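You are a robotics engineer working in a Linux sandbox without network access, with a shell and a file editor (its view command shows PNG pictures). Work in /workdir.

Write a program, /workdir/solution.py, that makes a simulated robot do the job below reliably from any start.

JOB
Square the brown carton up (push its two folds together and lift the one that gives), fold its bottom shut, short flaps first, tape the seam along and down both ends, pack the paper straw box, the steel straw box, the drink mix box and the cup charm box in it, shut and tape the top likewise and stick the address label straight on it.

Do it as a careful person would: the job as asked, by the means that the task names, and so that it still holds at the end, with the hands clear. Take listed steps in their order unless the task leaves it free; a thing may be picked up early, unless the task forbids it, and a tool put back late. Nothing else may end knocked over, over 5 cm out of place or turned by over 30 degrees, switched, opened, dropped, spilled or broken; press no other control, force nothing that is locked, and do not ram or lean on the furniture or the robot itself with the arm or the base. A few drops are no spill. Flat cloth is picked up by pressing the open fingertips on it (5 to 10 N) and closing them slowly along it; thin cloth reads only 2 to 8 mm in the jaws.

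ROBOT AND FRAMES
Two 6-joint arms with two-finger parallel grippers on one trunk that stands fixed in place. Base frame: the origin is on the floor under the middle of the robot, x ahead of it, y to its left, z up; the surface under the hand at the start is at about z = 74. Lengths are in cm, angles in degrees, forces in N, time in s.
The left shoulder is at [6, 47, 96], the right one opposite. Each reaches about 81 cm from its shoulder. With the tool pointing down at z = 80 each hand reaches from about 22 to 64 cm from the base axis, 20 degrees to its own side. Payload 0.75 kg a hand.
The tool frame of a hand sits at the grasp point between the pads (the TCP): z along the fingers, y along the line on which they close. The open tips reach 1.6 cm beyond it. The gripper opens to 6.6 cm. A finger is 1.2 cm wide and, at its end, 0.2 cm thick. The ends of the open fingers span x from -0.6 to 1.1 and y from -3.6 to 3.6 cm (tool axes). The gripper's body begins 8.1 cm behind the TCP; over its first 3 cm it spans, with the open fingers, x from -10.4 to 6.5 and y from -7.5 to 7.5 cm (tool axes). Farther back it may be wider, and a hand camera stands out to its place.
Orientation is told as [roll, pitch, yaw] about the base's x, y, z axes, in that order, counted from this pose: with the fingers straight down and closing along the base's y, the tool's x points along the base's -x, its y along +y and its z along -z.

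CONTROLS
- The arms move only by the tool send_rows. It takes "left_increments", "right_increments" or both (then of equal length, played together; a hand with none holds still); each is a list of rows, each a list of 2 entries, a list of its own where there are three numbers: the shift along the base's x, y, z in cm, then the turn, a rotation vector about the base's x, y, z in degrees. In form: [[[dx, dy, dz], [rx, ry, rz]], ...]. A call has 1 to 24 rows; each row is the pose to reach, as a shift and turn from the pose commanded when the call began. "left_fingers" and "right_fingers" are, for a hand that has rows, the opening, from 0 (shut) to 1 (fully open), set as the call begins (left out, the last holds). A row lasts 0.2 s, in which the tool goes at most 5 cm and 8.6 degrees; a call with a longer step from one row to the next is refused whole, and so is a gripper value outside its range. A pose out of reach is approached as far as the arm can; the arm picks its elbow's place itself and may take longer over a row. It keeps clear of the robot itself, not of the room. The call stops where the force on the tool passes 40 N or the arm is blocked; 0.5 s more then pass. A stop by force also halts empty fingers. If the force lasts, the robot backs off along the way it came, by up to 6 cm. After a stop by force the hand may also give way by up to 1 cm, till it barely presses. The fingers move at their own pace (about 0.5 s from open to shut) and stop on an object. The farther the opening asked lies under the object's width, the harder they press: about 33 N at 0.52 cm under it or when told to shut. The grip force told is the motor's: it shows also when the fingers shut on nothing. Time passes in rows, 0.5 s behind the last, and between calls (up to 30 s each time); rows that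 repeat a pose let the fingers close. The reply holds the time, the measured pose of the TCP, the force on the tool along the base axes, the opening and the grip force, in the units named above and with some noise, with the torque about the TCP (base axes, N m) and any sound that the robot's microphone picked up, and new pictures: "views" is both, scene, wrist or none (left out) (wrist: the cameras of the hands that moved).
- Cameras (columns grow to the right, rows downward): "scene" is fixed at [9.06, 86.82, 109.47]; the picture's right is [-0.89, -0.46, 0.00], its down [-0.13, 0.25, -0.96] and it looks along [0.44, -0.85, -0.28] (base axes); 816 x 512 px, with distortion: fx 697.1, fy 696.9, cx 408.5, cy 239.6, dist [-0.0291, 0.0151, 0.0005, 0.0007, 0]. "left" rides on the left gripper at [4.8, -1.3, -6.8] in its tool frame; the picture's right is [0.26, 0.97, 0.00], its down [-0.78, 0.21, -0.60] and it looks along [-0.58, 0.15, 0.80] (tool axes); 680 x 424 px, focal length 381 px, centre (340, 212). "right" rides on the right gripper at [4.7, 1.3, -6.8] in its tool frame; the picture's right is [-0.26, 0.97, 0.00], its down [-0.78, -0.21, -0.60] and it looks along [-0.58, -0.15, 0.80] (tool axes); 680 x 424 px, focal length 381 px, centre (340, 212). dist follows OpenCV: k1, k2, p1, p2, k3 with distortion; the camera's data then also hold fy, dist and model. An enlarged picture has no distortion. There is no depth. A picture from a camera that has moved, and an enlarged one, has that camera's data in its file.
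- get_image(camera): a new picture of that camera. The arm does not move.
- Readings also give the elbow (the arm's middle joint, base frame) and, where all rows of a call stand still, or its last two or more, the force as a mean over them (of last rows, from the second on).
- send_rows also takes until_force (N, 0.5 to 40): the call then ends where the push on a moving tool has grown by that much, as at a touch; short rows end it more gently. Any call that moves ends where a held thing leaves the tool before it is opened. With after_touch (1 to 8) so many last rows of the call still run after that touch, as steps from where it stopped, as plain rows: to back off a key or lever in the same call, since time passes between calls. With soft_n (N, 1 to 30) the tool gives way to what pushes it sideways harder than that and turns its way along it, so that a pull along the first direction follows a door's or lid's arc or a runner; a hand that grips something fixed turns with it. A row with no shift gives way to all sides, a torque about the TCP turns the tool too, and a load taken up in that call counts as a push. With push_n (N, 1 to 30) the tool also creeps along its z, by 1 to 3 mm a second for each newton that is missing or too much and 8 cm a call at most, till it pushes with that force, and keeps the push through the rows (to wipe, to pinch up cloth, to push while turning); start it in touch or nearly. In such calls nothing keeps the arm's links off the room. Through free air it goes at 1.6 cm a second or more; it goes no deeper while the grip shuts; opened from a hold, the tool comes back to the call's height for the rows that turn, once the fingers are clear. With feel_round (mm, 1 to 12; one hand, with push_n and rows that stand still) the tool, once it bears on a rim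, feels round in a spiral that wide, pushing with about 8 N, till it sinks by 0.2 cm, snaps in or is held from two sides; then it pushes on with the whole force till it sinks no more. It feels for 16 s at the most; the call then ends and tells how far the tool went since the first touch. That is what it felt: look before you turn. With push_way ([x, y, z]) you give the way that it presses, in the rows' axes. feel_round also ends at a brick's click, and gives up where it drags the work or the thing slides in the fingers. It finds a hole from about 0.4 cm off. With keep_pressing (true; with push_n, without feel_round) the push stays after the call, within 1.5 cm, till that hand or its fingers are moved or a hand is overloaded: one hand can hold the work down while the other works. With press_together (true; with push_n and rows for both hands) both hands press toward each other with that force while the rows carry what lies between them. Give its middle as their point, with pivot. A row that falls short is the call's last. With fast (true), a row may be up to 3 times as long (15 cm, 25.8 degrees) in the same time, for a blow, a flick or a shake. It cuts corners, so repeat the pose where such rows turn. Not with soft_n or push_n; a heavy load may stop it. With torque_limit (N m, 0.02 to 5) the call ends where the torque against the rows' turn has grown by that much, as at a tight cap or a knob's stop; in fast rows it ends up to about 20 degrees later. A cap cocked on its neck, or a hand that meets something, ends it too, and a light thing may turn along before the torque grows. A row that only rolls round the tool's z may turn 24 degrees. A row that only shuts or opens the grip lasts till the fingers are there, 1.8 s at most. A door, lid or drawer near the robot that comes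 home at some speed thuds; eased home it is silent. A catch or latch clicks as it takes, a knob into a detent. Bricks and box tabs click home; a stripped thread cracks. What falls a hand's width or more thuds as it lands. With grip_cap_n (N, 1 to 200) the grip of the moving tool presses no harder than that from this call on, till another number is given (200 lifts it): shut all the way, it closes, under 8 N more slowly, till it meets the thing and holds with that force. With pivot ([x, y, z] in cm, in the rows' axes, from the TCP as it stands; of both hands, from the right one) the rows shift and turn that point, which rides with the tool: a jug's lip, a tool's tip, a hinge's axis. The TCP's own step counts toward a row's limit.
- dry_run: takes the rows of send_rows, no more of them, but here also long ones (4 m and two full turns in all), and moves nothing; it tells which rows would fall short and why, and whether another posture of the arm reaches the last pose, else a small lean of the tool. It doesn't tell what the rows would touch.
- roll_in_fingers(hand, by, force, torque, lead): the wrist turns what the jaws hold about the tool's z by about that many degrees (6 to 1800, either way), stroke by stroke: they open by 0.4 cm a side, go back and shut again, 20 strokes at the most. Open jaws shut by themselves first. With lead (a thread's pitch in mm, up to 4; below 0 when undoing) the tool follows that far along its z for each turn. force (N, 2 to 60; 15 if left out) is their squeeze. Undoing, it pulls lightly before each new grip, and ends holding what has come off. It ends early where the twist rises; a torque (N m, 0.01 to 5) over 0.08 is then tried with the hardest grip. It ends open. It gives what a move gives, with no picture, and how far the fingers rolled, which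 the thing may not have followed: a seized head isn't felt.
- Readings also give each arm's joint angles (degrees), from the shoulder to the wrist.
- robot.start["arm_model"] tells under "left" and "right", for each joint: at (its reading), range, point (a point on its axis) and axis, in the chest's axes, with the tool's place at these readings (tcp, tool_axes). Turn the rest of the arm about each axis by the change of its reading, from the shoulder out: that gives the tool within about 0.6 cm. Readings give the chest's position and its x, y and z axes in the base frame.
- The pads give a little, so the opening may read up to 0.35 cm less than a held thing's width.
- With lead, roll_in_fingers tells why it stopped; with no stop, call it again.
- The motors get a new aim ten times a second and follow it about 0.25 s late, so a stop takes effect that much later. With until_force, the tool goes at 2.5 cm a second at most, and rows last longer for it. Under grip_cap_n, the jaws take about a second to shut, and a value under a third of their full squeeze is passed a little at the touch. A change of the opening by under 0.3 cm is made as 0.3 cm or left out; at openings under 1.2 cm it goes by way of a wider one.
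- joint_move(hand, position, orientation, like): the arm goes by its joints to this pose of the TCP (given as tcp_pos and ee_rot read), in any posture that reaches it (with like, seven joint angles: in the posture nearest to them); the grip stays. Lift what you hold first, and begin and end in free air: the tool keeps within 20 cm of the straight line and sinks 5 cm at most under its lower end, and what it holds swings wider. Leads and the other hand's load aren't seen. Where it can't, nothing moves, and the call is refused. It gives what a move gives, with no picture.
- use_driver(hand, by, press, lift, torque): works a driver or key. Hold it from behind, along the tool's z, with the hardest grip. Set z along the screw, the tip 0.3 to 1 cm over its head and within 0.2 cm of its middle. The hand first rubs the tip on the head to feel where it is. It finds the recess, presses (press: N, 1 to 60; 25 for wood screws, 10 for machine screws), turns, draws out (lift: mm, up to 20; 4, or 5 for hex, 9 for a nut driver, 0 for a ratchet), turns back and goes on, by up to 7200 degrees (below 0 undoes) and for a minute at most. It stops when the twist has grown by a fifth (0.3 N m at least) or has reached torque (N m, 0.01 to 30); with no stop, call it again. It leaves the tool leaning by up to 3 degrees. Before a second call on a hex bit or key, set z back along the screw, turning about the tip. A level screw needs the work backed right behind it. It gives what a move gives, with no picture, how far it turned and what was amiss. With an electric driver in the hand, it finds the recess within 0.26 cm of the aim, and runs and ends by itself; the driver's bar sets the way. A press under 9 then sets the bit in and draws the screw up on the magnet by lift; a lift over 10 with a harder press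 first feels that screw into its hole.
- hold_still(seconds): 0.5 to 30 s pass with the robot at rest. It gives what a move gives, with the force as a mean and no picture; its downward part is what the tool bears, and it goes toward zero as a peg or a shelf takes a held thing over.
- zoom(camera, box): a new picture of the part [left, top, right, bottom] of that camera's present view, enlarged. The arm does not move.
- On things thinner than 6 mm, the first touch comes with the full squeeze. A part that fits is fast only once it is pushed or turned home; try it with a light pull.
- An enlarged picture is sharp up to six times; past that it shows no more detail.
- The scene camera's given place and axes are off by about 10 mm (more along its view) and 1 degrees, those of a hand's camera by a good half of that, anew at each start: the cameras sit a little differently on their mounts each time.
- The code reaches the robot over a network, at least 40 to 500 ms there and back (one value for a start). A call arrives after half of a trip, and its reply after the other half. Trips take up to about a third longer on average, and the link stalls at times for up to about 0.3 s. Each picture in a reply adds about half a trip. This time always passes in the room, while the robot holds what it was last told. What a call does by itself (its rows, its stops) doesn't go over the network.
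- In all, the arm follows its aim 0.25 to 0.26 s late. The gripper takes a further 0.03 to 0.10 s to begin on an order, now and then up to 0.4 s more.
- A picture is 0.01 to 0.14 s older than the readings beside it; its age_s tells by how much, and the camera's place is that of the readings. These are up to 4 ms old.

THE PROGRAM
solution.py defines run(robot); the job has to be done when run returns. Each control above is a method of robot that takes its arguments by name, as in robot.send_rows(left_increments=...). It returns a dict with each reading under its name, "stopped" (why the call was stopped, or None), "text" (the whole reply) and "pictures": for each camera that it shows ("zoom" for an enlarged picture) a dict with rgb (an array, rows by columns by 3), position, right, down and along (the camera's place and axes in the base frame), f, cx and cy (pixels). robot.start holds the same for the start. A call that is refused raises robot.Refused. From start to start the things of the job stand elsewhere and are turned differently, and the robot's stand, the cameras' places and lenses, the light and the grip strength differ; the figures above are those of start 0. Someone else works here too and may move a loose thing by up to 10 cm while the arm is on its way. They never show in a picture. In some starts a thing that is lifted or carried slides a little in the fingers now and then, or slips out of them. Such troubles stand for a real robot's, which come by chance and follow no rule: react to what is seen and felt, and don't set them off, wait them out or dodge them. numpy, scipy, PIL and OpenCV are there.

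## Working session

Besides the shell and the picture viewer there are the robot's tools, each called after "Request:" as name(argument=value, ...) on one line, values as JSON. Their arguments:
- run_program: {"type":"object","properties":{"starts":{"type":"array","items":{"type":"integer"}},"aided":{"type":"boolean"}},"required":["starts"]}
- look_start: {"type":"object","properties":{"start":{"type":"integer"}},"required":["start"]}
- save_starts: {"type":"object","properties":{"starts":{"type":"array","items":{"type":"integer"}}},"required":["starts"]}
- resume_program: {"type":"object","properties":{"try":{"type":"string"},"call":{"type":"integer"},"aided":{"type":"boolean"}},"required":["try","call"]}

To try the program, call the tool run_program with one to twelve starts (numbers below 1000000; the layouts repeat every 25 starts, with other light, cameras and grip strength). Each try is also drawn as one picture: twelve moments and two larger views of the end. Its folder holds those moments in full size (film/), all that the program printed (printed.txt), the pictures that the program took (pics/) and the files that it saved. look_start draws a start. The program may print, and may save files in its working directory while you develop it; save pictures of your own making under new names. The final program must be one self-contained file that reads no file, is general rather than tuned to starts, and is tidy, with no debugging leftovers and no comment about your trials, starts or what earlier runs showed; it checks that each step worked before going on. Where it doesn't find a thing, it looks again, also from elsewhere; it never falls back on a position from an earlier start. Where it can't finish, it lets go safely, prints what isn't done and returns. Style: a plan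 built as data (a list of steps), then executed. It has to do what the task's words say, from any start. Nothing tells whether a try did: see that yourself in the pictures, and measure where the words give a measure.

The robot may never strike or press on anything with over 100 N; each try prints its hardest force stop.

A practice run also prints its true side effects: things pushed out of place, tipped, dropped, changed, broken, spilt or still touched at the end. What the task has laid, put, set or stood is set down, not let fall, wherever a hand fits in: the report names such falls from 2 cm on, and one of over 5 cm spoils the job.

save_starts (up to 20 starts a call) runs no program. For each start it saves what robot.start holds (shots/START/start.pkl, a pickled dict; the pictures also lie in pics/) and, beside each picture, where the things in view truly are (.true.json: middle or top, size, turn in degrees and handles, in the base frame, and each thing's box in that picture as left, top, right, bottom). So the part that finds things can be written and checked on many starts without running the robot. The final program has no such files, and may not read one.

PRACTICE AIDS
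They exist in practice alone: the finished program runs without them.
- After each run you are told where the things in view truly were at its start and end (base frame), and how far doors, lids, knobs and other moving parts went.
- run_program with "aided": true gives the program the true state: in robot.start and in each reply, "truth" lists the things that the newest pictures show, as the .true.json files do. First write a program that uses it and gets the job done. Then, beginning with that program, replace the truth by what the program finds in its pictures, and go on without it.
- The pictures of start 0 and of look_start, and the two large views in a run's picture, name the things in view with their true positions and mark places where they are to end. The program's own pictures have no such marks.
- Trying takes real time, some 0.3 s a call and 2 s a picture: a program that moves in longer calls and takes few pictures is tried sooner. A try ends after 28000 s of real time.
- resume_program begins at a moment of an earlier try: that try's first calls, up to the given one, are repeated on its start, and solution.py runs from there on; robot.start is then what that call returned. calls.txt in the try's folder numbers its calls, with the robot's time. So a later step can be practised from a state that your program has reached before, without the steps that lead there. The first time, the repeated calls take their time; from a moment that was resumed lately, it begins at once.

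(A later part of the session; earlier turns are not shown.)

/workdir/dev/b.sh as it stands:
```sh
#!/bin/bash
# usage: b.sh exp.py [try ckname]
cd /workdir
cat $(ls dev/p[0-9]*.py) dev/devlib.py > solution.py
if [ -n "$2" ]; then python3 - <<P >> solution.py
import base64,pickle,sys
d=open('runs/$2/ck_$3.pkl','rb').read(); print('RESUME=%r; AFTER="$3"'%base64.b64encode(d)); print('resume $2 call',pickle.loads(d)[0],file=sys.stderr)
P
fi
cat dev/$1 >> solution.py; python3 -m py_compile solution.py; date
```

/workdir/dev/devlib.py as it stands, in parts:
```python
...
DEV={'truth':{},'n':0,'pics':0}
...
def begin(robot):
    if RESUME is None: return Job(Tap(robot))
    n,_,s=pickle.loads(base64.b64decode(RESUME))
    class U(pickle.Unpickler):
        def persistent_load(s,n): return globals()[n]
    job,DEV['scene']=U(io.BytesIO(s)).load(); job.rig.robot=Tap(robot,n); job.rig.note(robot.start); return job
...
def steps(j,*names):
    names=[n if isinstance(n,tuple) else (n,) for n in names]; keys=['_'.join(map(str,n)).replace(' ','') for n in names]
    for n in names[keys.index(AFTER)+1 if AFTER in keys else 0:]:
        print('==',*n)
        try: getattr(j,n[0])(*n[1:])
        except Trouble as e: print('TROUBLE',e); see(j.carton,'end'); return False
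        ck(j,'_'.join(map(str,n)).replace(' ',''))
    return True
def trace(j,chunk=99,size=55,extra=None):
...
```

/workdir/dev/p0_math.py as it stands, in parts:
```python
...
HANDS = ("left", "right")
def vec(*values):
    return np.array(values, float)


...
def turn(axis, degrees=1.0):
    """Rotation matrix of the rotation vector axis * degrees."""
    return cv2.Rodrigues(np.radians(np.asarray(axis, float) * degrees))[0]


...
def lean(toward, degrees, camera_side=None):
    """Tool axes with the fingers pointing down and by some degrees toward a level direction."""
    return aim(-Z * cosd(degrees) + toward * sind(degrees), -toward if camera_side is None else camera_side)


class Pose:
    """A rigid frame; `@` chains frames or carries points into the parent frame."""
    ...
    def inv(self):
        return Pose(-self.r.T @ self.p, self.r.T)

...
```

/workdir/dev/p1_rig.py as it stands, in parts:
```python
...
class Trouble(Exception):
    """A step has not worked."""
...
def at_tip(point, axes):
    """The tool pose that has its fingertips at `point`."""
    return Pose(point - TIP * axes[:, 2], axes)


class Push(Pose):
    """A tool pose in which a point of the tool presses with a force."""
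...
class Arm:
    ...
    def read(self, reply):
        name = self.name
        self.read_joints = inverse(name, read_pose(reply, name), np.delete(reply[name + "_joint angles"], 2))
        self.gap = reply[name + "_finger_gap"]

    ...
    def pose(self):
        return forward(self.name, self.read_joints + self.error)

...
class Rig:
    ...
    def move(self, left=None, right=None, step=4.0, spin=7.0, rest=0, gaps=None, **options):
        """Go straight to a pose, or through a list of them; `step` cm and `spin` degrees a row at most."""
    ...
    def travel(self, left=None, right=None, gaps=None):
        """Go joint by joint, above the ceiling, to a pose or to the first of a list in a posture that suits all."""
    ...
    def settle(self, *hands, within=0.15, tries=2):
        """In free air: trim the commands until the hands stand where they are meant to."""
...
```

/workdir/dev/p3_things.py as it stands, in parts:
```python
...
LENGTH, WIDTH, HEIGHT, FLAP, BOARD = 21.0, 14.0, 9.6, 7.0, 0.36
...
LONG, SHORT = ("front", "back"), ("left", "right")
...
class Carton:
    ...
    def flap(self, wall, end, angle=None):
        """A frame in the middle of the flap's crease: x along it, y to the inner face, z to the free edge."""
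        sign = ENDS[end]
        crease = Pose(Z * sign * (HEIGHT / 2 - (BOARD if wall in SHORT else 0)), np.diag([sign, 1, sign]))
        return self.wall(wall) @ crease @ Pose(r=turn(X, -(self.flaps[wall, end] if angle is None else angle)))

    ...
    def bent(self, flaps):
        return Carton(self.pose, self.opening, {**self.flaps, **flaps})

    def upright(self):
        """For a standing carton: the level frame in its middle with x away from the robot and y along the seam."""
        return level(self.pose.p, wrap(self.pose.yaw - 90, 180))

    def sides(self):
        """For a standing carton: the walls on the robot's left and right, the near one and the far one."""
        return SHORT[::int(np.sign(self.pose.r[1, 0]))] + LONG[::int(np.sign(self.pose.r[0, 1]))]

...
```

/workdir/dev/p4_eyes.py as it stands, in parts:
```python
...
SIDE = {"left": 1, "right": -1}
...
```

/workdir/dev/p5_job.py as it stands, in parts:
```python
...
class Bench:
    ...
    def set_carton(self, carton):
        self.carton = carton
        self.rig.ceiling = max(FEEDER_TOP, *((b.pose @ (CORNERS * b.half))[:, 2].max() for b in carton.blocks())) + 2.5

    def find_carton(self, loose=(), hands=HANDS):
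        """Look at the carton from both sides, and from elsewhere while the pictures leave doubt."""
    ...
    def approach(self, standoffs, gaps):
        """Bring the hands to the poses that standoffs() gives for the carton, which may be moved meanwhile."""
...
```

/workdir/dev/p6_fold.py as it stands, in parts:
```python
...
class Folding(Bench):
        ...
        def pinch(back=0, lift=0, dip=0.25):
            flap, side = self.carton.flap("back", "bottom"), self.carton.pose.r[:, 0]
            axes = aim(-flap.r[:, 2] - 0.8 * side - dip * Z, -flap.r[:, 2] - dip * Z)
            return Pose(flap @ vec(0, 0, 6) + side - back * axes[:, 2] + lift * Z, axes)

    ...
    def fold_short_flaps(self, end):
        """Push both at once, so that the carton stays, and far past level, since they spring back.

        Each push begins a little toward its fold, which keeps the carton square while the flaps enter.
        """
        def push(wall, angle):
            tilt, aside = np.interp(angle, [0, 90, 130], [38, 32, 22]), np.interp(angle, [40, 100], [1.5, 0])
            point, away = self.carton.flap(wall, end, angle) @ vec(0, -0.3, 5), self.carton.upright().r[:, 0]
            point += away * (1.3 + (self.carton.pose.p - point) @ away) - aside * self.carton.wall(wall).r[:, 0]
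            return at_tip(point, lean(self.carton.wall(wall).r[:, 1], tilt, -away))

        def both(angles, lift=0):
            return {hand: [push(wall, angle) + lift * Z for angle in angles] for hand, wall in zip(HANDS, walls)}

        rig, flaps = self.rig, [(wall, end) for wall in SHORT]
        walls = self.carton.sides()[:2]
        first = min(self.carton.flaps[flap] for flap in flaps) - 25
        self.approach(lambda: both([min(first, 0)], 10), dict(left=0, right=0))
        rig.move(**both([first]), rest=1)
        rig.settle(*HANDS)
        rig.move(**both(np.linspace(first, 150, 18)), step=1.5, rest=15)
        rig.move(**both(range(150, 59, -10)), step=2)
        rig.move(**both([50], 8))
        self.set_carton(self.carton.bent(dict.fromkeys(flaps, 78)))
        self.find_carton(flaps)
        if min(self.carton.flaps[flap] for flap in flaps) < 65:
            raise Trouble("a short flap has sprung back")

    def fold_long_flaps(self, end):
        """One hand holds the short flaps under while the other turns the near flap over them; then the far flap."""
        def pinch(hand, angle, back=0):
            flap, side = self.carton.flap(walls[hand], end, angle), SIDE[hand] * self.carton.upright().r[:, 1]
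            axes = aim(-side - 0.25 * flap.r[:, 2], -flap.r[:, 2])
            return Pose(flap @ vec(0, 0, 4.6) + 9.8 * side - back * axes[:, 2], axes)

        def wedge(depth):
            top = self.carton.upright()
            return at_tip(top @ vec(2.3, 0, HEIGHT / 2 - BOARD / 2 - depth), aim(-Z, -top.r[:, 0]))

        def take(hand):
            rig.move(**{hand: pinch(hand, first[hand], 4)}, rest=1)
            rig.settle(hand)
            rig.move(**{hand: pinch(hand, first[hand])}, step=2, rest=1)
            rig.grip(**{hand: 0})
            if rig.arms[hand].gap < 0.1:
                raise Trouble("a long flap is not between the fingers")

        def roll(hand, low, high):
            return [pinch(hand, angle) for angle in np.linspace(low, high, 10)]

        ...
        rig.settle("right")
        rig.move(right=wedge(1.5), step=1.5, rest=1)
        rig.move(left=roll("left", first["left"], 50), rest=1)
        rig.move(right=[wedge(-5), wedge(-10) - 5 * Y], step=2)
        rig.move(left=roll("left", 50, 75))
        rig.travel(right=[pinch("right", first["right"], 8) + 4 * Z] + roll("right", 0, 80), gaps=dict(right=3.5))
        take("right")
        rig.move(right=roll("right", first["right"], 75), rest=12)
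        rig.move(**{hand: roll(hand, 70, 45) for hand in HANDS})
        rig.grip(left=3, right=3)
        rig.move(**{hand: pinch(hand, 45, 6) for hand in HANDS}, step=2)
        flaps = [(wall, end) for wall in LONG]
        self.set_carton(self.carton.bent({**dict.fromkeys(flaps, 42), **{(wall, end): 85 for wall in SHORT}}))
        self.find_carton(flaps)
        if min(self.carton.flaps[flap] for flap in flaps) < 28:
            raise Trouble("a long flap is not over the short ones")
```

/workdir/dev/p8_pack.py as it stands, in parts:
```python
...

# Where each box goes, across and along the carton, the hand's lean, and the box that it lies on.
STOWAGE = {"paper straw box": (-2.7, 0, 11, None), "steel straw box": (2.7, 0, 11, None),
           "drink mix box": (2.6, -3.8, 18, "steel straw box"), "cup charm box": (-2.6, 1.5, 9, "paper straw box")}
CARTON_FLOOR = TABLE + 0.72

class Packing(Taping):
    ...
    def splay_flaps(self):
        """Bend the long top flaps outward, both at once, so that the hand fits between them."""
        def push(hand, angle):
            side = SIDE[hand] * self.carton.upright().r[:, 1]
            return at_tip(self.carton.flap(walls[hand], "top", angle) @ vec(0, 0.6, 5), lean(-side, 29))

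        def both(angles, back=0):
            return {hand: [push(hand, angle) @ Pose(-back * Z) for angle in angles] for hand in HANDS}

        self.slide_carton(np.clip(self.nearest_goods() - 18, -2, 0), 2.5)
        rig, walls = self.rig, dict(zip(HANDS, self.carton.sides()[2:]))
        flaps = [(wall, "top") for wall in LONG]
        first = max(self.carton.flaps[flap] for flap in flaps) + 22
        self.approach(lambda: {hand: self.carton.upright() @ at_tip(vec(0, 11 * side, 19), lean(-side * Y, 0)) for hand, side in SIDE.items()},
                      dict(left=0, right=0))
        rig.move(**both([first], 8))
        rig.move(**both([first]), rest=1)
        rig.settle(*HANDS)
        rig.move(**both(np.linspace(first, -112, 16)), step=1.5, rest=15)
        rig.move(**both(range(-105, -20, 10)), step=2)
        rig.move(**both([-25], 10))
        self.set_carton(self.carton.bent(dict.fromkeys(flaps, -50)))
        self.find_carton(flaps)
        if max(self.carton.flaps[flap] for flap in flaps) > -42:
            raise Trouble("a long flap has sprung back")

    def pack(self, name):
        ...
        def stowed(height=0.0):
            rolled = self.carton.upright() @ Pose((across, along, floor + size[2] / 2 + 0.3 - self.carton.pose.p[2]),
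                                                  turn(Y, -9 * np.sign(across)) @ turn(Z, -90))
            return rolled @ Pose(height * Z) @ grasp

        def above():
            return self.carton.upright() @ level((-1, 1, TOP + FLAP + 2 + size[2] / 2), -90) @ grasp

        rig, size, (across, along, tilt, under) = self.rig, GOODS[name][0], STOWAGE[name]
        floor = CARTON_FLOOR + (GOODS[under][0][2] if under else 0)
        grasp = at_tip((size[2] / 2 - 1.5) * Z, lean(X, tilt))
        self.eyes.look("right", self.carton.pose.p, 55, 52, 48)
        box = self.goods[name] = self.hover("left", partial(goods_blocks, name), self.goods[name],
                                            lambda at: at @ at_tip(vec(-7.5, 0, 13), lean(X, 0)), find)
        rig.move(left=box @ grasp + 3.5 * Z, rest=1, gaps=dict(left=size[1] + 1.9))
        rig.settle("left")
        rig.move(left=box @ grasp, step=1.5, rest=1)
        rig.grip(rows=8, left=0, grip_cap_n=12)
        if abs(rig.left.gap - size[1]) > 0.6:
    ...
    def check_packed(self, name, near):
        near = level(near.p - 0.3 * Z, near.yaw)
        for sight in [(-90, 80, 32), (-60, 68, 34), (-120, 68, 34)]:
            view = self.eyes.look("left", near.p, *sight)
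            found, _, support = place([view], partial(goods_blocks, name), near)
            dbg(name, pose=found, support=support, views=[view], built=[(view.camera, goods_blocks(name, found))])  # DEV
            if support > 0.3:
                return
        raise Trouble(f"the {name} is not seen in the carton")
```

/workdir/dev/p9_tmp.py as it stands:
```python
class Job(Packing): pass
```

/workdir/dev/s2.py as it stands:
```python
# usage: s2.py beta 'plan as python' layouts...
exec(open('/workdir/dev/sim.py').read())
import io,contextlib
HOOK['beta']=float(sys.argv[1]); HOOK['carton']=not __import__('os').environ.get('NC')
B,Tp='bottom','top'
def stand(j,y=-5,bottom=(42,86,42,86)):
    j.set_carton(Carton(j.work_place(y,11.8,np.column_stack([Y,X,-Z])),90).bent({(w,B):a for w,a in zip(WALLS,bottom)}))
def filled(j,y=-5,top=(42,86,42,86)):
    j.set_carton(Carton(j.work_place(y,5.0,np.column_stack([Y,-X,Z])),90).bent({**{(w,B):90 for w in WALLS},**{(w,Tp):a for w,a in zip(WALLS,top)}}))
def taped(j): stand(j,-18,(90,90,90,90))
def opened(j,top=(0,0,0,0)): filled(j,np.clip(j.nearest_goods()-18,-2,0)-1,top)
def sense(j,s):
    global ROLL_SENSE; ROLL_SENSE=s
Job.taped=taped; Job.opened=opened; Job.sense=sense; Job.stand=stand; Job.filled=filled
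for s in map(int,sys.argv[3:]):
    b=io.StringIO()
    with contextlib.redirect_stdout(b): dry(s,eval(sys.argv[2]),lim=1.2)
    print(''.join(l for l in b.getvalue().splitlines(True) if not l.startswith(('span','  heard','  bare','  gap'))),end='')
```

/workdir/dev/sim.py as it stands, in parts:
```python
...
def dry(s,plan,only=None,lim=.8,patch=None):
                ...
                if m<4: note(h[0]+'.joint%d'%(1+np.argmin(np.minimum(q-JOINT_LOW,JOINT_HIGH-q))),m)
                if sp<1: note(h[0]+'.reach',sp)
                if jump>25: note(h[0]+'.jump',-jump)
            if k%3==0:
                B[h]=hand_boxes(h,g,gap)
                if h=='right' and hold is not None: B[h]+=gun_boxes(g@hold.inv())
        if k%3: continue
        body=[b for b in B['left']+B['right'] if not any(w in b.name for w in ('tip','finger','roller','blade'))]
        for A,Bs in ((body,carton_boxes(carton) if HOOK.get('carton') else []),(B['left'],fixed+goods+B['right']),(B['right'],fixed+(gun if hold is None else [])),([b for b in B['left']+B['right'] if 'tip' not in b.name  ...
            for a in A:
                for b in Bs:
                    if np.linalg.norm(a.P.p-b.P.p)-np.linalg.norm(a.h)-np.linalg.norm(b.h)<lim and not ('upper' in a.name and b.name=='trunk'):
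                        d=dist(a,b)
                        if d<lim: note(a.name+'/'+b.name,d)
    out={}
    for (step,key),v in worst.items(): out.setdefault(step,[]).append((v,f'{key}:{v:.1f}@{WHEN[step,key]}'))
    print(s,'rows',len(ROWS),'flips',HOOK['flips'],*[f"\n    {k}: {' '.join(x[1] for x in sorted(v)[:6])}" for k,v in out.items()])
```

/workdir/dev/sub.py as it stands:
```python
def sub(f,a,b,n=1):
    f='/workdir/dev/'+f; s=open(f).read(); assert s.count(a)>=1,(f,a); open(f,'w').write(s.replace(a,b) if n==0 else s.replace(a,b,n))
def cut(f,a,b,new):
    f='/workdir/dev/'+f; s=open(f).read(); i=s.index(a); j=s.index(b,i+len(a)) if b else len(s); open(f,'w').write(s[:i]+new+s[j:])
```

```bash
cd /workdir; cat > /tmp/ed.py <<'E'
exec(open('/workdir/dev/sub.py').read())
cut('p8_pack.py','# Where each box goes','CARTON_FLOOR','''# Where each box goes across the carton, the hand's roll, and the box that it lies on. The ends stay low for the flaps.
STOWAGE = {"paper straw box": (-2.7, 9, None), "steel straw box": (2.7, -9, None),
           "drink mix box": (3.2, -12, "steel straw box"), "cup charm box": (-3.0, 10, "paper straw box")}
''')
sub('p8_pack.py','(across, along, tilt, under) =','(across, roll, under) =')
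sub('p8_pack.py','lean(X, tilt))','lean(X, 11))')
cut('p8_pack.py','            rolled = self.carton.upright() @ Pose((across','        def above','''            middle = vec(across, 0, floor + size[2] / 2 + 0.2 - self.carton.pose.p[2])
            return self.carton.upright() @ Pose(middle, turn(Y, roll) @ turn(Z, -90)) @ Pose(height * Z) @ grasp

''')
sub('p8_pack.py','near.p - 0.3 * Z','near.p - 0.2 * Z')
cut('p6_fold.py','        rig, walls = self.rig, dict(zip(HANDS, self.carton.sides()[2:]))\n        first','        rig.move(**{hand: roll(hand, 70','''        rig, (near, far) = self.rig, HANDS if end == "bottom" else HANDS[::-1]
        walls, aside = dict(zip((near, far), self.carton.sides()[2:])), 5 * SIDE[far] * Y
        first = {hand: self.carton.flaps[wall, end] for hand, wall in walls.items()}
        self.approach(lambda: {near: [pinch(near, first[near], 9) + 5 * Z] + roll(near, first[near], 80), far: wedge(-10) + aside},
                      {near: 3.5})
        take(near)
        rig.move(**{far: wedge(-6)}, rest=1)
        rig.settle(far)
        rig.move(**{far: wedge(1.5)}, step=1.5, rest=1)
        rig.move(**{near: roll(near, first[near], 50)}, rest=1)
        rig.move(**{far: [wedge(-5), wedge(-10) + aside]}, step=2)
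        rig.move(**{near: roll(near, 50, 75)})
        rig.travel(**{far: [pinch(far, first[far], 8) + 4 * Z] + roll(far, first[far], 80)}, gaps={far: 3.5})
        take(far)
        rig.move(**{far: roll(far, first[far], 75)}, rest=12)
''')
sub('p6_fold.py','''        rig.move(**both(np.linspace(first, 150, 18)), step=1.5, rest=15)
        rig.move(**both(range(150, 59, -10)), step=2)''','''        last = 150 if end == "bottom" else 145  # the goods lie under the top flaps
        rig.move(**both(np.linspace(first, last, 18)), step=1.5, rest=15)
        rig.move(**both(range(last, 54, -10)), step=2)''')
sub('s2.py',"Job.taped=","def empty(j): j.goods={}\nJob.empty=empty; Job.taped=")
sub('sim.py',"(B['left'],fixed+goods+B['right'])","(B['left'],fixed+(goods if j.goods else goods[-1:])+B['right'])")
E
python3 /tmp/ed.py; python3 dev/s2.py 112 "[('opened',(-56,0,-56,0)),'empty',('fold_short_flaps',Tp)]" 0 6 16 20 | cut -c1-220;  NC=1 python3 dev/s2.py 112 "[('opened',(-56,83,-56,83)),'empty',('fold_long_flaps',Tp),('slide_carton',-18),'take_gun',('tack_seam',Tp),('tape_seam',Tp),'put_gun']" 0 2 5 6 16 20 23| cut -c1-220
```

```text
0 rows 114 flips [] 
    fold_short_flaps_top: l.rail/c.left.top:-1.4@42 r.rail/c.right.top:-1.4@42 l.cam/c.left.top:-0.2@42 r.cam/c.right.top:-0.2@42 l.d405/c.left.top:0.6@42 r.d405/c.right.top:0.6@42
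6 rows 106 flips [] 
    fold_short_flaps_top: l.rail/c.left.top:-1.4@41 r.rail/c.right.top:-1.4@41 l.cam/c.left.top:-0.2@41 r.cam/c.right.top:-0.2@41 r.d405/c.right.top:0.6@41 l.d405/c.left.top:0.6@41
16 rows 113 flips [] 
    park: r.reach:0.8@0 
    fold_short_flaps_top: l.rail/c.left.top:-1.4@40 r.rail/c.right.top:-1.4@40 l.cam/c.left.top:-0.2@40 r.cam/c.right.top:-0.2@40 l.d405/c.left.top:0.6@40 r.d405/c.right.top:0.6@40
20 rows 111 flips [] 
    fold_short_flaps_top: l.rail/c.left.top:-1.4@42 r.rail/c.right.top:-1.4@42 r.cam/c.right.top:-0.2@42 l.cam/c.left.top:-0.2@42 r.d405/c.right.top:0.6@42 l.d405/c.left.top:0.6@42
0 rows 1013 flips ['fold_long_flaps_top:r', 'fold_long_flaps_top:l', 'slide_carton_-18:l', 'slide_carton_-18:r'] 
    fold_long_flaps_top: l.joint3:-4.8@36 l.reach:-0.9@36 
    take_gun: r.finger/g.handle:0.0@31 r.tip/g.handle:0.0@31 
    put_gun: g.roll/table:-7.0@39 g.blade/table:-7.0@33 g.roller/table:-6.9@30 g.handle/table:-4.9@45
2 rows 1014 flips ['fold_long_flaps_top:r', 'fold_long_flaps_top:l', 'slide_carton_-18:l', 'slide_carton_-18:r'] 
    fold_long_flaps_top: l.joint3:-4.8@36 l.reach:-0.9@36 
    take_gun: r.finger/g.handle:0.0@33 r.tip/g.handle:0.0@33 
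    put_gun: g.roll/table:-7.0@44 g.roller/table:-6.9@32 g.blade/table:-6.6@32 g.handle/table:-4.9@47
5 rows 1005 flips ['fold_long_flaps_top:r', 'fold_long_flaps_top:l', 'slide_carton_-18:l', 'slide_carton_-18:r'] 
    fold_long_flaps_top: l.joint3:-4.8@36 l.reach:-0.9@36 
    take_gun: r.finger/g.handle:0.0@33 r.tip/g.handle:0.0@33 
    put_gun: g.roll/table:-7.0@44 g.roller/table:-6.9@32 g.blade/table:-6.6@32 g.handle/table:-4.9@47
6 rows 997 flips ['fold_long_flaps_top:r', 'fold_long_flaps_top:l', 'slide_carton_-18:l', 'slide_carton_-18:r'] 
    fold_long_flaps_top: l.joint3:-4.8@36 l.reach:-0.9@36 
    take_gun: r.finger/g.handle:0.0@27 r.tip/g.handle:0.0@24 
    put_gun: g.roll/table:-7.0@43 g.roller/table:-6.9@31 g.blade/table:-6.7@34 g.handle/table:-4.9@46
16 rows 1034 flips ['fold_long_flaps_top:r', 'fold_long_flaps_top:l', 'slide_carton_-18:l', 'slide_carton_-18:r'] 
    park: r.reach:0.8@0 
    fold_long_flaps_top: l.reach:0.1@36 l.joint3:2.2@36 
    take_gun: r.finger/g.handle:0.0@31 r.tip/g.handle:0.0@31 
    put_gun: g.roll/table:-7.0@39 g.blade/table:-7.0@33 g.roller/table:-6.9@30 g.handle/table:-4.9@45
20 rows 1008 flips ['fold_long_flaps_top:r', 'fold_long_flaps_top:l', 'slide_carton_-18:l', 'slide_carton_-18:r'] 
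    fold_long_flaps_top: l.joint3:-4.8@36 l.reach:-0.9@36 
    take_gun: r.finger/g.handle:0.0@31 r.tip/g.handle:0.0@31 
    put_gun: g.roll/table:-7.0@44 g.roller/table:-6.9@32 g.blade/table:-6.6@32 g.handle/table:-4.9@47
23 rows 1009 flips ['fold_long_flaps_top:r', 'fold_long_flaps_top:l', 'slide_carton_-18:l', 'slide_carton_-18:r'] 
    fold_long_flaps_top: l.joint3:-4.8@36 l.reach:-0.9@36 
    take_gun: r.finger/g.handle:0.0@30 r.tip/g.handle:0.0@30 
    put_gun: g.roll/table:-7.0@43 g.roller/table:-6.9@31 g.blade/table:-6.7@34 g.handle/table:-4.9@46
```

```bash
cd /workdir; cat > /tmp/ed.py <<'E'
exec(open('/workdir/dev/sub.py').read())
cut('p6_fold.py','        rig, (near, far) =','        rig.move(**{hand: roll(hand, 70','''        rig, order = self.rig, 1 if end == "bottom" else -1  # at the top, the right hand would meet the feeder on the far side
        walls = dict(zip(HANDS, self.carton.sides()[2:][::order]))
        first = {hand: self.carton.flaps[wall, end] for hand, wall in walls.items()}
        self.approach(lambda: dict(left=[pinch("left", first["left"], 9) + 5 * Z] + roll("left", first["left"], 80),
                                   right=wedge(-10) - 5 * Y), dict(left=3.5))
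        take("left")
        rig.move(right=wedge(-6), rest=1)
        rig.settle("right")
        rig.move(right=wedge(1.5), step=1.5, rest=1)
        rig.move(left=roll("left", first["left"], 50), rest=1)
        rig.move(right=[wedge(-5), wedge(-10) - 5 * Y], step=2)
        rig.move(left=roll("left", 50, 75))
        rig.travel(right=[pinch("right", first["right"], 8) + 4 * Z] + roll("right", first["right"], 80), gaps=dict(right=3.5))
        take("right")
        rig.move(right=roll("right", first["right"], 75), rest=12)
''')
sub('p6_fold.py','vec(2.3, 0, HEIGHT / 2','vec(2.6 * order - 0.3, 0, HEIGHT / 2')
sub('p6_fold.py','turns the near flap over them; then the far flap.','turns a long flap over them; then the second one.')
E
python3 /tmp/ed.py; NC=1 python3 dev/s2.py 112 "[('opened',(-56,83,-56,83)),'empty',('fold_long_flaps',Tp),('slide_carton',-18)]" $(seq 0 24)| cut -c1-220
```

```text
0 rows 353 flips ['fold_long_flaps_top:l', 'fold_long_flaps_top:r', 'slide_carton_-18:l', 'slide_carton_-18:r']
1 rows 353 flips ['fold_long_flaps_top:l', 'fold_long_flaps_top:r', 'slide_carton_-18:l', 'slide_carton_-18:r']
2 rows 354 flips ['fold_long_flaps_top:l', 'fold_long_flaps_top:r', 'slide_carton_-18:l', 'slide_carton_-18:r']
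3 rows 349 flips ['fold_long_flaps_top:l', 'fold_long_flaps_top:r', 'slide_carton_-18:l', 'slide_carton_-18:r']
4 rows 350 flips ['fold_long_flaps_top:l', 'fold_long_flaps_top:r', 'slide_carton_-18:l', 'slide_carton_-18:r']
5 rows 345 flips ['fold_long_flaps_top:l', 'fold_long_flaps_top:r', 'slide_carton_-18:l', 'slide_carton_-18:r']
6 rows 345 flips ['fold_long_flaps_top:l', 'fold_long_flaps_top:r', 'slide_carton_-18:l', 'slide_carton_-18:r']
7 rows 351 flips ['fold_long_flaps_top:l', 'fold_long_flaps_top:r', 'slide_carton_-18:l', 'slide_carton_-18:r']
8 rows 349 flips ['fold_long_flaps_top:l', 'fold_long_flaps_top:r', 'slide_carton_-18:l', 'slide_carton_-18:r']
9 rows 380 flips ['fold_long_flaps_top:l', 'fold_long_flaps_top:r', 'slide_carton_-18:l', 'slide_carton_-18:r']
10 rows 351 flips ['fold_long_flaps_top:l', 'fold_long_flaps_top:r', 'slide_carton_-18:l', 'slide_carton_-18:r']
11 rows 379 flips ['fold_long_flaps_top:l', 'fold_long_flaps_top:r', 'slide_carton_-18:l', 'slide_carton_-18:r']
12 rows 347 flips ['fold_long_flaps_top:l', 'fold_long_flaps_top:r', 'slide_carton_-18:l', 'slide_carton_-18:r']
13 rows 383 flips ['fold_long_flaps_top:l', 'fold_long_flaps_top:r', 'slide_carton_-18:l', 'slide_carton_-18:r']
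14 rows 354 flips ['fold_long_flaps_top:l', 'fold_long_flaps_top:r', 'slide_carton_-18:l', 'slide_carton_-18:r']
15 rows 348 flips ['fold_long_flaps_top:l', 'fold_long_flaps_top:r', 'slide_carton_-18:l', 'slide_carton_-18:r']
16 rows 383 flips ['fold_long_flaps_top:l', 'fold_long_flaps_top:r', 'slide_carton_-18:l', 'slide_carton_-18:r'] 
    park: r.reach:0.8@0
17 rows 382 flips ['fold_long_flaps_top:l', 'fold_long_flaps_top:r', 'slide_carton_-18:l', 'slide_carton_-18:r']
18 rows 387 flips ['fold_long_flaps_top:l', 'fold_long_flaps_top:r', 'slide_carton_-18:l', 'slide_carton_-18:r']
19 rows 378 flips ['fold_long_flaps_top:l', 'fold_long_flaps_top:r', 'slide_carton_-18:l', 'slide_carton_-18:r']
20 rows 350 flips ['fold_long_flaps_top:l', 'fold_long_flaps_top:r', 'slide_carton_-18:l', 'slide_carton_-18:r']
21 rows 351 flips ['fold_long_flaps_top:l', 'fold_long_flaps_top:r', 'slide_carton_-18:l', 'slide_carton_-18:r']
22 rows 354 flips ['fold_long_flaps_top:l', 'fold_long_flaps_top:r', 'slide_carton_-18:l', 'slide_carton_-18:r']
23 rows 351 flips ['fold_long_flaps_top:l', 'fold_long_flaps_top:r', 'slide_carton_-18:l', 'slide_carton_-18:r']
24 rows 383 flips ['fold_long_flaps_top:l', 'fold_long_flaps_top:r', 'slide_carton_-18:l', 'slide_carton_-18:r']
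```

```bash
cd /workdir; cat > dev/e41.py <<'E'
def run(robot):
    j=begin(robot); DEV['quiet']=0.55; rig=j.rig
    if not steps(j,'splay_flaps',*[('pack',n) for n in STOWAGE]): return
    for n in STOWAGE: t=DEV['truth'][n]; print(n,j.carton.upright().inv()@vec(*t['centre']),t['yaw'],t['tilt'])
    trace(j,11)
    if not steps(j,('fold_short_flaps','top'),('fold_long_flaps','top')): return
    trace(j,0)
    steps(j,('slide_carton',-18),'take_gun')
E
dev/b.sh e41.py 095_start6 splay_flaps
```

```text
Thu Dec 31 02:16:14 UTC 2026resume 095_start6 call 499
```

Request:
resume_program(try="095_start6", call=499, aided=true)

```text
start 6: the program ran to its end; ended at 1164 s after 165 calls; force stops 0; side effects: none; picture: runs/098_start6/film.png
truly, at the start (base frame, cm): brown carton middle [46.4, 9.2, 74.2], turned -80.0 degrees; paper straw box middle [45.8, 50.0, 76.0], turned -7.0 degrees; brown carton inside top [42.3, 8.4, 81.3], turned -80.0 degrees; steel straw box middle [44.9, 42.8, 75.6], turned -7.0 degrees; drink mix box middle [49.2, 34.8, 76.2], turned -7.0 degrees; cup charm box middle [38.9, 36.1, 75.9], turned -7.0 degrees; address label middle [54.4, -22.0, 81.5], turned -90.0 degrees; red tape gun middle [44.9, -39.5, 76.9], turned 5.0 degrees; white goods tray middle [44.9, 42.7, 74.6], turned -97.0 degrees; brown carton left bottom flap middle [37.9, 11.2, 74.8], turned to 0.0 degrees (shut 90.0, open 0.0); brown carton left wall middle [45.8, 12.6, 74.8], turned to 2.0 degrees (shut 90.0, open 0.0); brown carton front bottom flap middle [38.2, 7.7, 74.2], turned to 0.0 degrees (shut 90.0, open 0.0); brown carton left top flap middle [53.7, 14.0, 74.8], turned to 0.0 degrees (shut 90.0, open 0.0); brown carton front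 top flap middle [54.7, 10.6, 74.2], turned to 0.0 degrees (shut 90.0, open 0.0)
truly, at the end (base frame, cm): brown carton middle [46.0, -0.3, 79.0], turned -87.0 degrees; steel straw box middle [41.8, -0.6, 75.9], turned -85.0 degrees; drink mix box middle [41.8, -0.5, 78.9], turned -85.0 degrees; cup charm box middle [35.7, -1.5, 79.4], turned -86.0 degrees; address label middle [54.4, -22.0, 81.5], turned -90.0 degrees; brown carton back top flap middle [33.2, -1.0, 87.0], turned to 25.6 degrees (shut 90.0, open 0.0); brown carton left top flap middle [38.4, 6.4, 83.8], turned to 84.4 degrees (shut 90.0, open 0.0); brown carton right top flap middle [39.3, -7.8, 83.7], turned to 84.9 degrees (shut 90.0, open 0.0); brown carton left wall middle [38.2, 10.0, 79.0], turned to 90.1 degrees (shut 90.0, open 0.0); brown carton right wall middle [39.4, -11.3, 79.0], turned to 90.1 degrees (shut 90.0, open 0.0); brown carton front top flap middle [44.1, -0.4, 86.8], turned to 33.0 degrees (shut 90.0, open 0.0); brown carton back wall middle [31.6, -1.1, 79.0], turned to 89.9 degrees (shut 90.0, open 0.0); brown carton left bottom flap middle [38.4, 6.4, 74.5], turned to 89.7 degrees (shut 90.0, open 0.0); brown carton right bottom flap middle [39.3, -7.8, 74.5], turned to 89.7 degrees (shut 90.0, open 0.0); brown carton back bottom flap middle [35.2, -0.9, 74.2], turned to 90.0 degrees (shut 90.0, open 0.0); red tape gun middle [44.8, -39.3, 76.9], turned 5.0 degrees
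truly, parts that move: brown carton left bottom flap turns from 90 (shut) to 0 (open) degrees: 0 at the start, 0 to 89.9 on the way, 89.7 at the end; brown carton left wall turns from 90 (shut) to 0 (open) degrees: 2 at the start, 2 to 90.1 on the way, 90.1 at the end; brown carton front bottom flap turns from 90 (shut) to 0 (open) degrees: 0 at the start, 0 to 90.2 on the way, 90 at the end; brown carton left top flap turns from 90 (shut) to 0 (open) degrees: 0 at the start, 0 to 134 on the way, 84.4 at the end; brown carton front top flap turns from 90 (shut) to 0 (open) degrees: 0 at the start, -54 to 73.3 on the way, 33 at the end; brown carton right top flap turns from 90 (shut) to 0 (open) degrees: 0 at the start, 0 to 133.4 on the way, 84.9 at the end; brown carton back top flap turns from 90 (shut) to 0 (open) degrees: -61.2 at the start, -61.2 to 72.8 on the way, 25.6 at the end; brown carton right wall turns from 90 (shut) to 0 (open) degrees: 90.1 at the start, 90.1 to 90.1 on the way, 90.1 at the end
90,90,90 t=-54,78,-61,77
carton #596 sup=0.80 p=[39.1 -0.5 79. ] yaw=93 ez=1.00 o=91 b=90,90,95,90 t=-49,76,-60,78 ERR=[ 0.2  0.3 -0. ][-0.  0.  0.] o1 ft5 bb5
== fold_long_flaps top
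glance #601 sup=0.10 p=[43.5 -0.2 79. ] yaw=92 ez=1.00 o=94 b=90,90,95,90 t=-49,76,-60,78 ERR=[ 4.6  0.6 -0. ][-0. -0. -0.] o3 ft5 bb5
carton #607 sup=0.79 p=[39.2 -0.5 79. ] yaw=93 ez=1.00 o=91 b=90,90,95,90 t=-49,76,-60,78 ERR=[ 0.2  0.3 -0. ][-0.  0.  0.] o1 ft5 bb5
  true grip402 #612 p=[38.9 -0.7 79. ] yaw=93 ez=1.00 o=90 b=90,90,90,90 t=-54,78,-61,77
  true take1187 #614 p=[38.9 -0.7 79. ] yaw=93 ez=1.00 o=90 b=90,90,90,90 t=-54,78,-61,77
  true take1189 #618 p=[38.9 -0.8 79. ] yaw=93 ez=1.00 o=90 b=90,90,90,90 t=-54,78,-61,77
  true grip402 #620 p=[38.9 -0.8 79. ] yaw=93 ez=1.00 o=90 b=90,90,90,90 t=-50,78,-61,77
  true fold_1203 #622 p=[38.9 -0.8 79. ] yaw=93 ez=1.00 o=90 b=90,90,90,90 t=-50,78,-61,77
  true fold_1205 #625 p=[38.9 -0.8 79. ] yaw=93 ez=1.00 o=90 b=90,90,90,90 t=-50,92,-61,92
  true fold_1206 #627 p=[38.9 -0.7 79. ] yaw=93 ez=1.00 o=90 b=90,90,90,90 t=4,93,-61,93
  true fold_1206 #629 p=[38.8 -0.7 79. ] yaw=93 ez=1.00 o=90 b=90,90,90,90 t=48,94,-61,94
  true fold_1207 #631 p=[38.8 -0.8 79. ] yaw=93 ez=1.00 o=90 b=90,90,90,90 t=48,86,-61,87
  true fold_1208 #633 p=[38.7 -0.7 79. ] yaw=93 ez=1.00 o=90 b=90,90,90,90 t=73,88,-61,89
  true take1187 #638 p=[38.7 -0.7 79. ] yaw=93 ez=1.00 o=90 b=90,90,90,90 t=73,88,-61,89
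  true take1189 #641 p=[38.7 -0.7 79. ] yaw=93 ez=1.00 o=90 b=90,90,90,90 t=73,88,-61,89
  true grip402 #643 p=[38.8 -0.7 79. ] yaw=93 ez=1.00 o=90 b=90,90,90,90 t=73,88,-60,89
  true fold_1211 #645 p=[38.7 -0.7 79.1] yaw=93 ez=1.00 o=90 b=90,90,90,90 t=73,88,-12,89
  true fold_1211 #647 p=[38.7 -0.7 79.1] yaw=93 ez=1.00 o=90 b=90,90,90,90 t=73,88,43,89
  true fold_1211 #649 p=[38.8 -0.7 79. ] yaw=93 ez=1.00 o=90 b=90,90,90,90 t=73,88,73,89
  true fold_1211 #651 p=[38.8 -0.7 79. ] yaw=93 ez=1.00 o=90 b=90,90,90,90 t=73,88,73,89
  true fold_1212 #653 p=[38.8 -0.7 79.1] yaw=93 ez=1.00 o=90 b=90,90,90,90 t=45,86,43,86
  true grip402 #655 p=[38.8 -0.7 79. ] yaw=93 ez=1.00 o=90 b=90,90,90,90 t=33,84,28,85
  true fold_1214 #657 p=[38.8 -0.7 79. ] yaw=93 ez=1.00 o=90 b=90,90,90,90 t=33,84,26,85
carton #663 sup=0.64 p=[39.1 -0.4 79. ] yaw=94 ez=1.00 o=89 b=90,90,95,90 t=34,85,27,85 ERR=[ 0.3  0.3 -0. ][-0.  0.  0.] o-1 bb5
TROUBLE a long flap is not over the short ones
  true end #664 p=[38.8 -0.7 79. ] yaw=93 ez=1.00 o=90 b=90,90,90,90 t=33,84,26,85
```

```bash
cd /workdir; cat > /tmp/ed.py <<'E'
exec(open('/workdir/dev/sub.py').read())
sub('p6_fold.py','''        if min(self.carton.flaps[flap] for flap in flaps) < 28:
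            raise Trouble("a long flap is not over the short ones")''','''        if min(self.carton.flaps[flap] for flap in flaps) < 14:
            raise Trouble("a long flap is not over the short ones")

    def over_ends(self):
        """Standoffs from which both cameras see the standing carton."""
        return {hand: self.carton.upright() @ at_tip(vec(0, 13 * side, 17), lean(-side * Y, 8)) for hand, side in SIDE.items()}

    def crease_long_flaps(self, end):
        """Press both long flaps flat, if they still gape wider than one open hand can hold."""
        def press(angles, lift=0, force=0):
            at = self.carton.upright()
            return {hand: [Push(at_tip(self.carton.flap(wall, end, angle) @ vec(0, -0.4, 4.6) + 3 * SIDE[hand] * at.r[:, 1] + lift * Z,
                                       at.r @ lean(-SIDE[hand] * Y, 42)), -force * Z) for angle in angles]
                    for hand, wall in zip(HANDS, self.carton.sides()[2:])}

        rig, flaps = self.rig, [(wall, end) for wall in LONG]
        for attempt in range(3):
            first = min(self.carton.flaps[flap] for flap in flaps)
            if first > (38, 33, 33)[attempt]:
                return
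            if attempt == 2:
                raise Trouble("the long flaps spring back too far")
            self.approach(self.over_ends, dict(left=0, right=0))
            rig.move(**press([first - 20], 5))
            rig.move(**press(np.linspace(first - 20, 90, 8)), step=1.5)
            rig.move(**press([92], force=12), rest=15)
            rig.move(**press(range(90, 19, -10)), step=2)
            rig.move(**press([20], 6))
            self.set_carton(self.carton.bent(dict.fromkeys(flaps, 42)))
            self.find_carton(flaps)''')
cut('p8_pack.py','        self.approach(lambda: {hand: self.carton.upright() @ at_tip(vec(0, 11','        rig.move(**both([first], 8))','        self.approach(self.over_ends, dict(left=0, right=0))\n')
sub('e41.py',"('fold_long_flaps','top')","('fold_long_flaps','top'),('crease_long_flaps','top')")
E
python3 /tmp/ed.py; python3 dev/s2.py 112 "[('opened',(27,85,30,85)),'empty',('crease_long_flaps',Tp)]" 0 16 20| cut -c1-220; cat > dev/e42.py <<'E'
def run(robot):
    j=begin(robot); DEV['quiet']=0.55; rig=j.rig
    if not steps(j,('fold_short_flaps','top'),('fold_long_flaps','top')): return
    trace(j,11)
    if not steps(j,('crease_long_flaps','top')): return
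    trace(j,0)
    steps(j,('slide_carton',-18),'take_gun',('tack_seam','top'),('tape_seam','top'),'put_gun','check_tape')
E
dev/b.sh e42.py 098_start6 fold_short_flaps_top
```

```text
0 rows 115 flips [] 
    crease_long_flaps_top: l.rail/c.front.top:0.2@42 r.rail/c.front.top:0.2@42 l.rail/c.back.top:0.3@42 r.rail/c.back.top:0.3@42 l.cam/c.back.top:0.5@36 r.cam/c.front.top:0.7@63
16 rows 115 flips [] 
    park: r.reach:0.8@0 
    crease_long_flaps_top: l.rail/c.front.top:0.2@43 r.rail/c.front.top:0.2@43 l.rail/c.back.top:0.3@43 r.rail/c.back.top:0.3@43 l.cam/c.back.top:0.5@37 r.cam/c.front.top:0.8@34
20 rows 112 flips [] 
    crease_long_flaps_top: l.rail/c.front.top:0.2@42 r.rail/c.front.top:0.2@42 l.rail/c.back.top:0.3@42 r.rail/c.back.top:0.3@42 l.cam/c.back.top:0.5@36 r.cam/c.front.top:0.7@63
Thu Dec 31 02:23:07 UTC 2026resume 098_start6 call 596
```

Request:
resume_program(try="098_start6", call=596, aided=true)

```text
start 6: the program ran to its end; ended at 1440 s after 229 calls; force stops 0; side effects: none; picture: runs/099_start6/film.png
truly, at the start (base frame, cm): brown carton middle [46.4, 9.2, 74.2], turned -80.0 degrees; paper straw box middle [45.8, 50.0, 76.0], turned -7.0 degrees; brown carton inside top [42.3, 8.4, 81.3], turned -80.0 degrees; steel straw box middle [44.9, 42.8, 75.6], turned -7.0 degrees; drink mix box middle [49.2, 34.8, 76.2], turned -7.0 degrees; cup charm box middle [38.9, 36.1, 75.9], turned -7.0 degrees; address label middle [54.4, -22.0, 81.5], turned -90.0 degrees; red tape gun middle [44.9, -39.5, 76.9], turned 5.0 degrees; white goods tray middle [44.9, 42.7, 74.6], turned -97.0 degrees; brown carton left bottom flap middle [37.9, 11.2, 74.8], turned to 0.0 degrees (shut 90.0, open 0.0); brown carton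 left wall middle [45.8, 12.6, 74.8], turned to 2.0 degrees (shut 90.0, open 0.0); brown carton front bottom flap middle [38.2, 7.7, 74.2], turned to 0.0 degrees (shut 90.0, open 0.0); brown carton left top flap middle [53.7, 14.0, 74.8], turned to 0.0 degrees (shut 90.0, open 0.0); brown carton front top flap middle [54.7, 10.6, 74.2], turned to 0.0 degrees (shut 90.0, open 0.0)
truly, at the end (base frame, cm): brown carton middle [46.5, -18.0, 79.0], turned -90.0 degrees; address label middle [54.4, -22.0, 81.5], turned -90.0 degrees; brown carton right top flap middle [39.3, -25.1, 83.4], turned to 90.0 degrees (shut 90.0, open 0.0); brown carton left top flap middle [39.2, -10.9, 83.4], turned to 90.0 degrees (shut 90.0, open 0.0); brown carton right wall middle [39.4, -28.7, 79.0], turned to 90.1 degrees (shut 90.0, open 0.0); brown carton left wall middle [39.2, -7.3, 79.0], turned to 90.1 degrees (shut 90.0, open 0.0); red tape gun middle [44.7, -39.3, 76.9], turned 5.0 degrees; brown carton front top flap middle [42.9, -18.0, 83.8], turned to 90.2 degrees (shut 90.0, open 0.0); brown carton back top flap middle [35.7, -18.0, 83.8], turned to 90.3 degrees (shut 90.0, open 0.0); brown carton right bottom flap middle [39.3, -25.1, 74.5], turned to 89.7 degrees (shut 90.0, open 0.0); brown carton left bottom flap middle [39.2, -10.9, 74.5], turned to 89.7 degrees (shut 90.0, open 0.0); brown carton back wall middle [32.1, -18.1, 79.0], turned to 89.9 degrees (shut 90.0, open 0.0); label feeder middle [57.0, -22.0, 77.7], turned -90.0 degrees; brown carton back bottom flap middle [35.7, -18.0, 74.2], turned to 90.0 degrees (shut 90.0, open 0.0); brown carton front bottom flap middle [42.9, -18.0, 74.2], turned to 90.0 degrees (shut 90.0, open 0.0); carton leaflet middle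 [77.9, 7.1, 87.3], turned -92.0 degrees
truly, parts that move: brown carton left bottom flap turns from 90 (shut) to 0 (open) degrees: 0 at the start, 0 to 89.9 on the way, 89.7 at the end; brown carton left wall turns from 90 (shut) to 0 (open) degrees: 2 at the start, 2 to 90.1 on the way, 90.1 at the end; brown carton front bottom flap turns from 90 (shut) to 0 (open) degrees: 0 at the start, 0 to 90.2 on the way, 90 at the end; brown carton left top flap turns from 90 (shut) to 0 (open) degrees: 0 at the start, 0 to 134 on the way, 90 at the end; brown carton front top flap turns from 90 (shut) to 0 (open) degrees: 0 at the start, -54 to 90.3 on the way, 90.2 at the end; brown carton right top flap turns from 90 (shut) to 0 (open) degrees: 0 at the start, 0 to 133.4 on the way, 90 at the end; brown carton back top flap turns from 90 (shut) to 0 (open) degrees: -61.2 at the start, -61.2 to 90.3 on the way, 90.3 at the end; brown carton right wall turns from 90 (shut) to 0 (open) degrees: 90.1 at the start, 90.1 to 90.1 on the way, 90.1 at the end
 6.3] est=[ 0.  -8.9  6.1] steer=-0.7 g=2.17 m=59 c=[-0.4 -0.1] f=[90, 95, 90, 90]
  gun (-10.4, 5.0, 10) d=0.1  rip #788 hold=[-9.3 -1.4 -0.8] b=110.5 flex=1 roller true=[ -0.7 -13.1   4.8] est=[ -0.5 -13.2   5. ] steer=-0.1 g=2.17 m=58 c=[-0.4 -0.1] f=[90, 95, 90, 90]
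  gun (-10.4, 5.0, 0) d=0.0  #790 hold=[-9.2 -1.5 -0.8] b=110.3 flex=1 roller true=[ 0.6 -9.7  7.9] est=[ 0.7 -9.7  8. ] steer=0.0 g=2.17 m=55 c=[-0.4 -0.1] f=[90, 95, 90, 90]
  gun (-10.9, 5.0, 0) d=0.0  #792 hold=[-9.2 -1.5 -0.7] b=110.1 flex=1 roller true=[  0.3 -12.6   8.2] est=[  0.3 -12.6   8.5] steer=-0.9 g=2.17 m=45 c=[-0.4 -0.1] f=[90, 95, 90, 90]
  gun (-10.9, 2.7, 0) d=0.0  #794 hold=[-9.2 -1.6 -0.7] b=110.3 flex=1 roller true=[ -0.1 -13.5   3.8] est=[ -0.1 -13.6   3.9] steer=-0.2 g=2.17 m=46 c=[-0.4 -0.1] f=[90, 95, 90, 90]
  gun (-10.9, 3, 0) d=0.0  #796 hold=[-9.2 -1.6 -0.7] b=110.2 flex=2 roller true=[ -0.1 -12.3   3.9] est=[ -0.1 -12.3   4.2] steer=-0.2 g=2.17 m=46 c=[-0.4 -0.1] f=[90, 95, 90, 90]
  gun (-10.9, 3.3, 7) d=-0.3  rip #798 hold=[-9.1 -1.6 -0.7] b=110.1 flex=7 roller true=[ -0.5 -12.2   3.6] est=[ -0.3 -10.7   5.4] steer=-1.1 g=2.27 m=45 c=[-0.4 -0.1] f=[90, 95, 90, 90]
  gun (-10.9, 3.3, 7) d=-0.3  #800 hold=[-9.2 -1.6 -0.7] b=110.3 flex=7 roller true=[ -0.4 -12.2   3.8] est=[ -0.2 -10.8   5.6] steer=-1.1 g=2.27 m=45 c=[-0.4 -0.1] f=[90, 95, 90, 90]
  gun (-10.9, 1.2, 7) d=-0.4  rip #802 hold=[-9.2 -1.7 -0.6] b=110.2 flex=7 roller true=[ -0.  -12.2   2.1] est=[  0.3 -10.8   4. ] steer=-1.7 g=2.27 m=47 c=[-0.4 -0.1] f=[90, 95, 90, 90]
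  gun (-10.9, -0.8, 7) d=-0.4  rip #804 hold=[-9.2 -1.7 -0.7] b=110.2 flex=7 roller true=[ -0.2 -12.2   0.1] est=[  0.  -10.8   2. ] steer=-1.7 g=2.27 m=48 c=[-0.4 -0.1] f=[90, 95, 90, 90]
   >> #805 heard: snap
  heard heard: snap
== put_gun
  gun nose #810 hold=[-9.3 -1.4 -0.8] b=112.1 flex=1 roller true=[ 22.8 -25.4  -3.2] est=[ 23.4 -25.   -2.7] steer=4.2 g=2.17 m=64 c=[-0.4 -0.1] f=[90, 95, 90, 90]
  gun laid #813 hold=[-7.4 -1.6 -0.3] b=-3.6 flex=0 roller true=[ 19.7 -25.2  -1. ] est=[ -8.8 -27.4 -24.8] steer=-0.7 g=2.17 m=48 c=[-0.4 -0.1] f=[90, 95, 90, 90]
== check_tape
carton #821 sup=0.63 p=[ 39.8 -17.8  79. ] yaw=91 ez=1.00 o=91 b=90,90,95,90 t=95,90,89,90 ERR=[ 0.5  0.2 -0. ][-0. -0.  0.] o1 ft5
0.77/0.37 0.80/0.33 0.81/0.33 0.82/0.33 0.83/0.33 0.83/0.34 0.85/0.34 0.85/0.34 0.87/0.34 0.88/0.35 0.88/0.33 0.69/0.33 0.67/0.31 0.67/0.33   bare left [(-11, 4), (-11, 3), (-11, 2)]
0.57/0.33 0.55/0.35 0.55/0.36   bare right []
```

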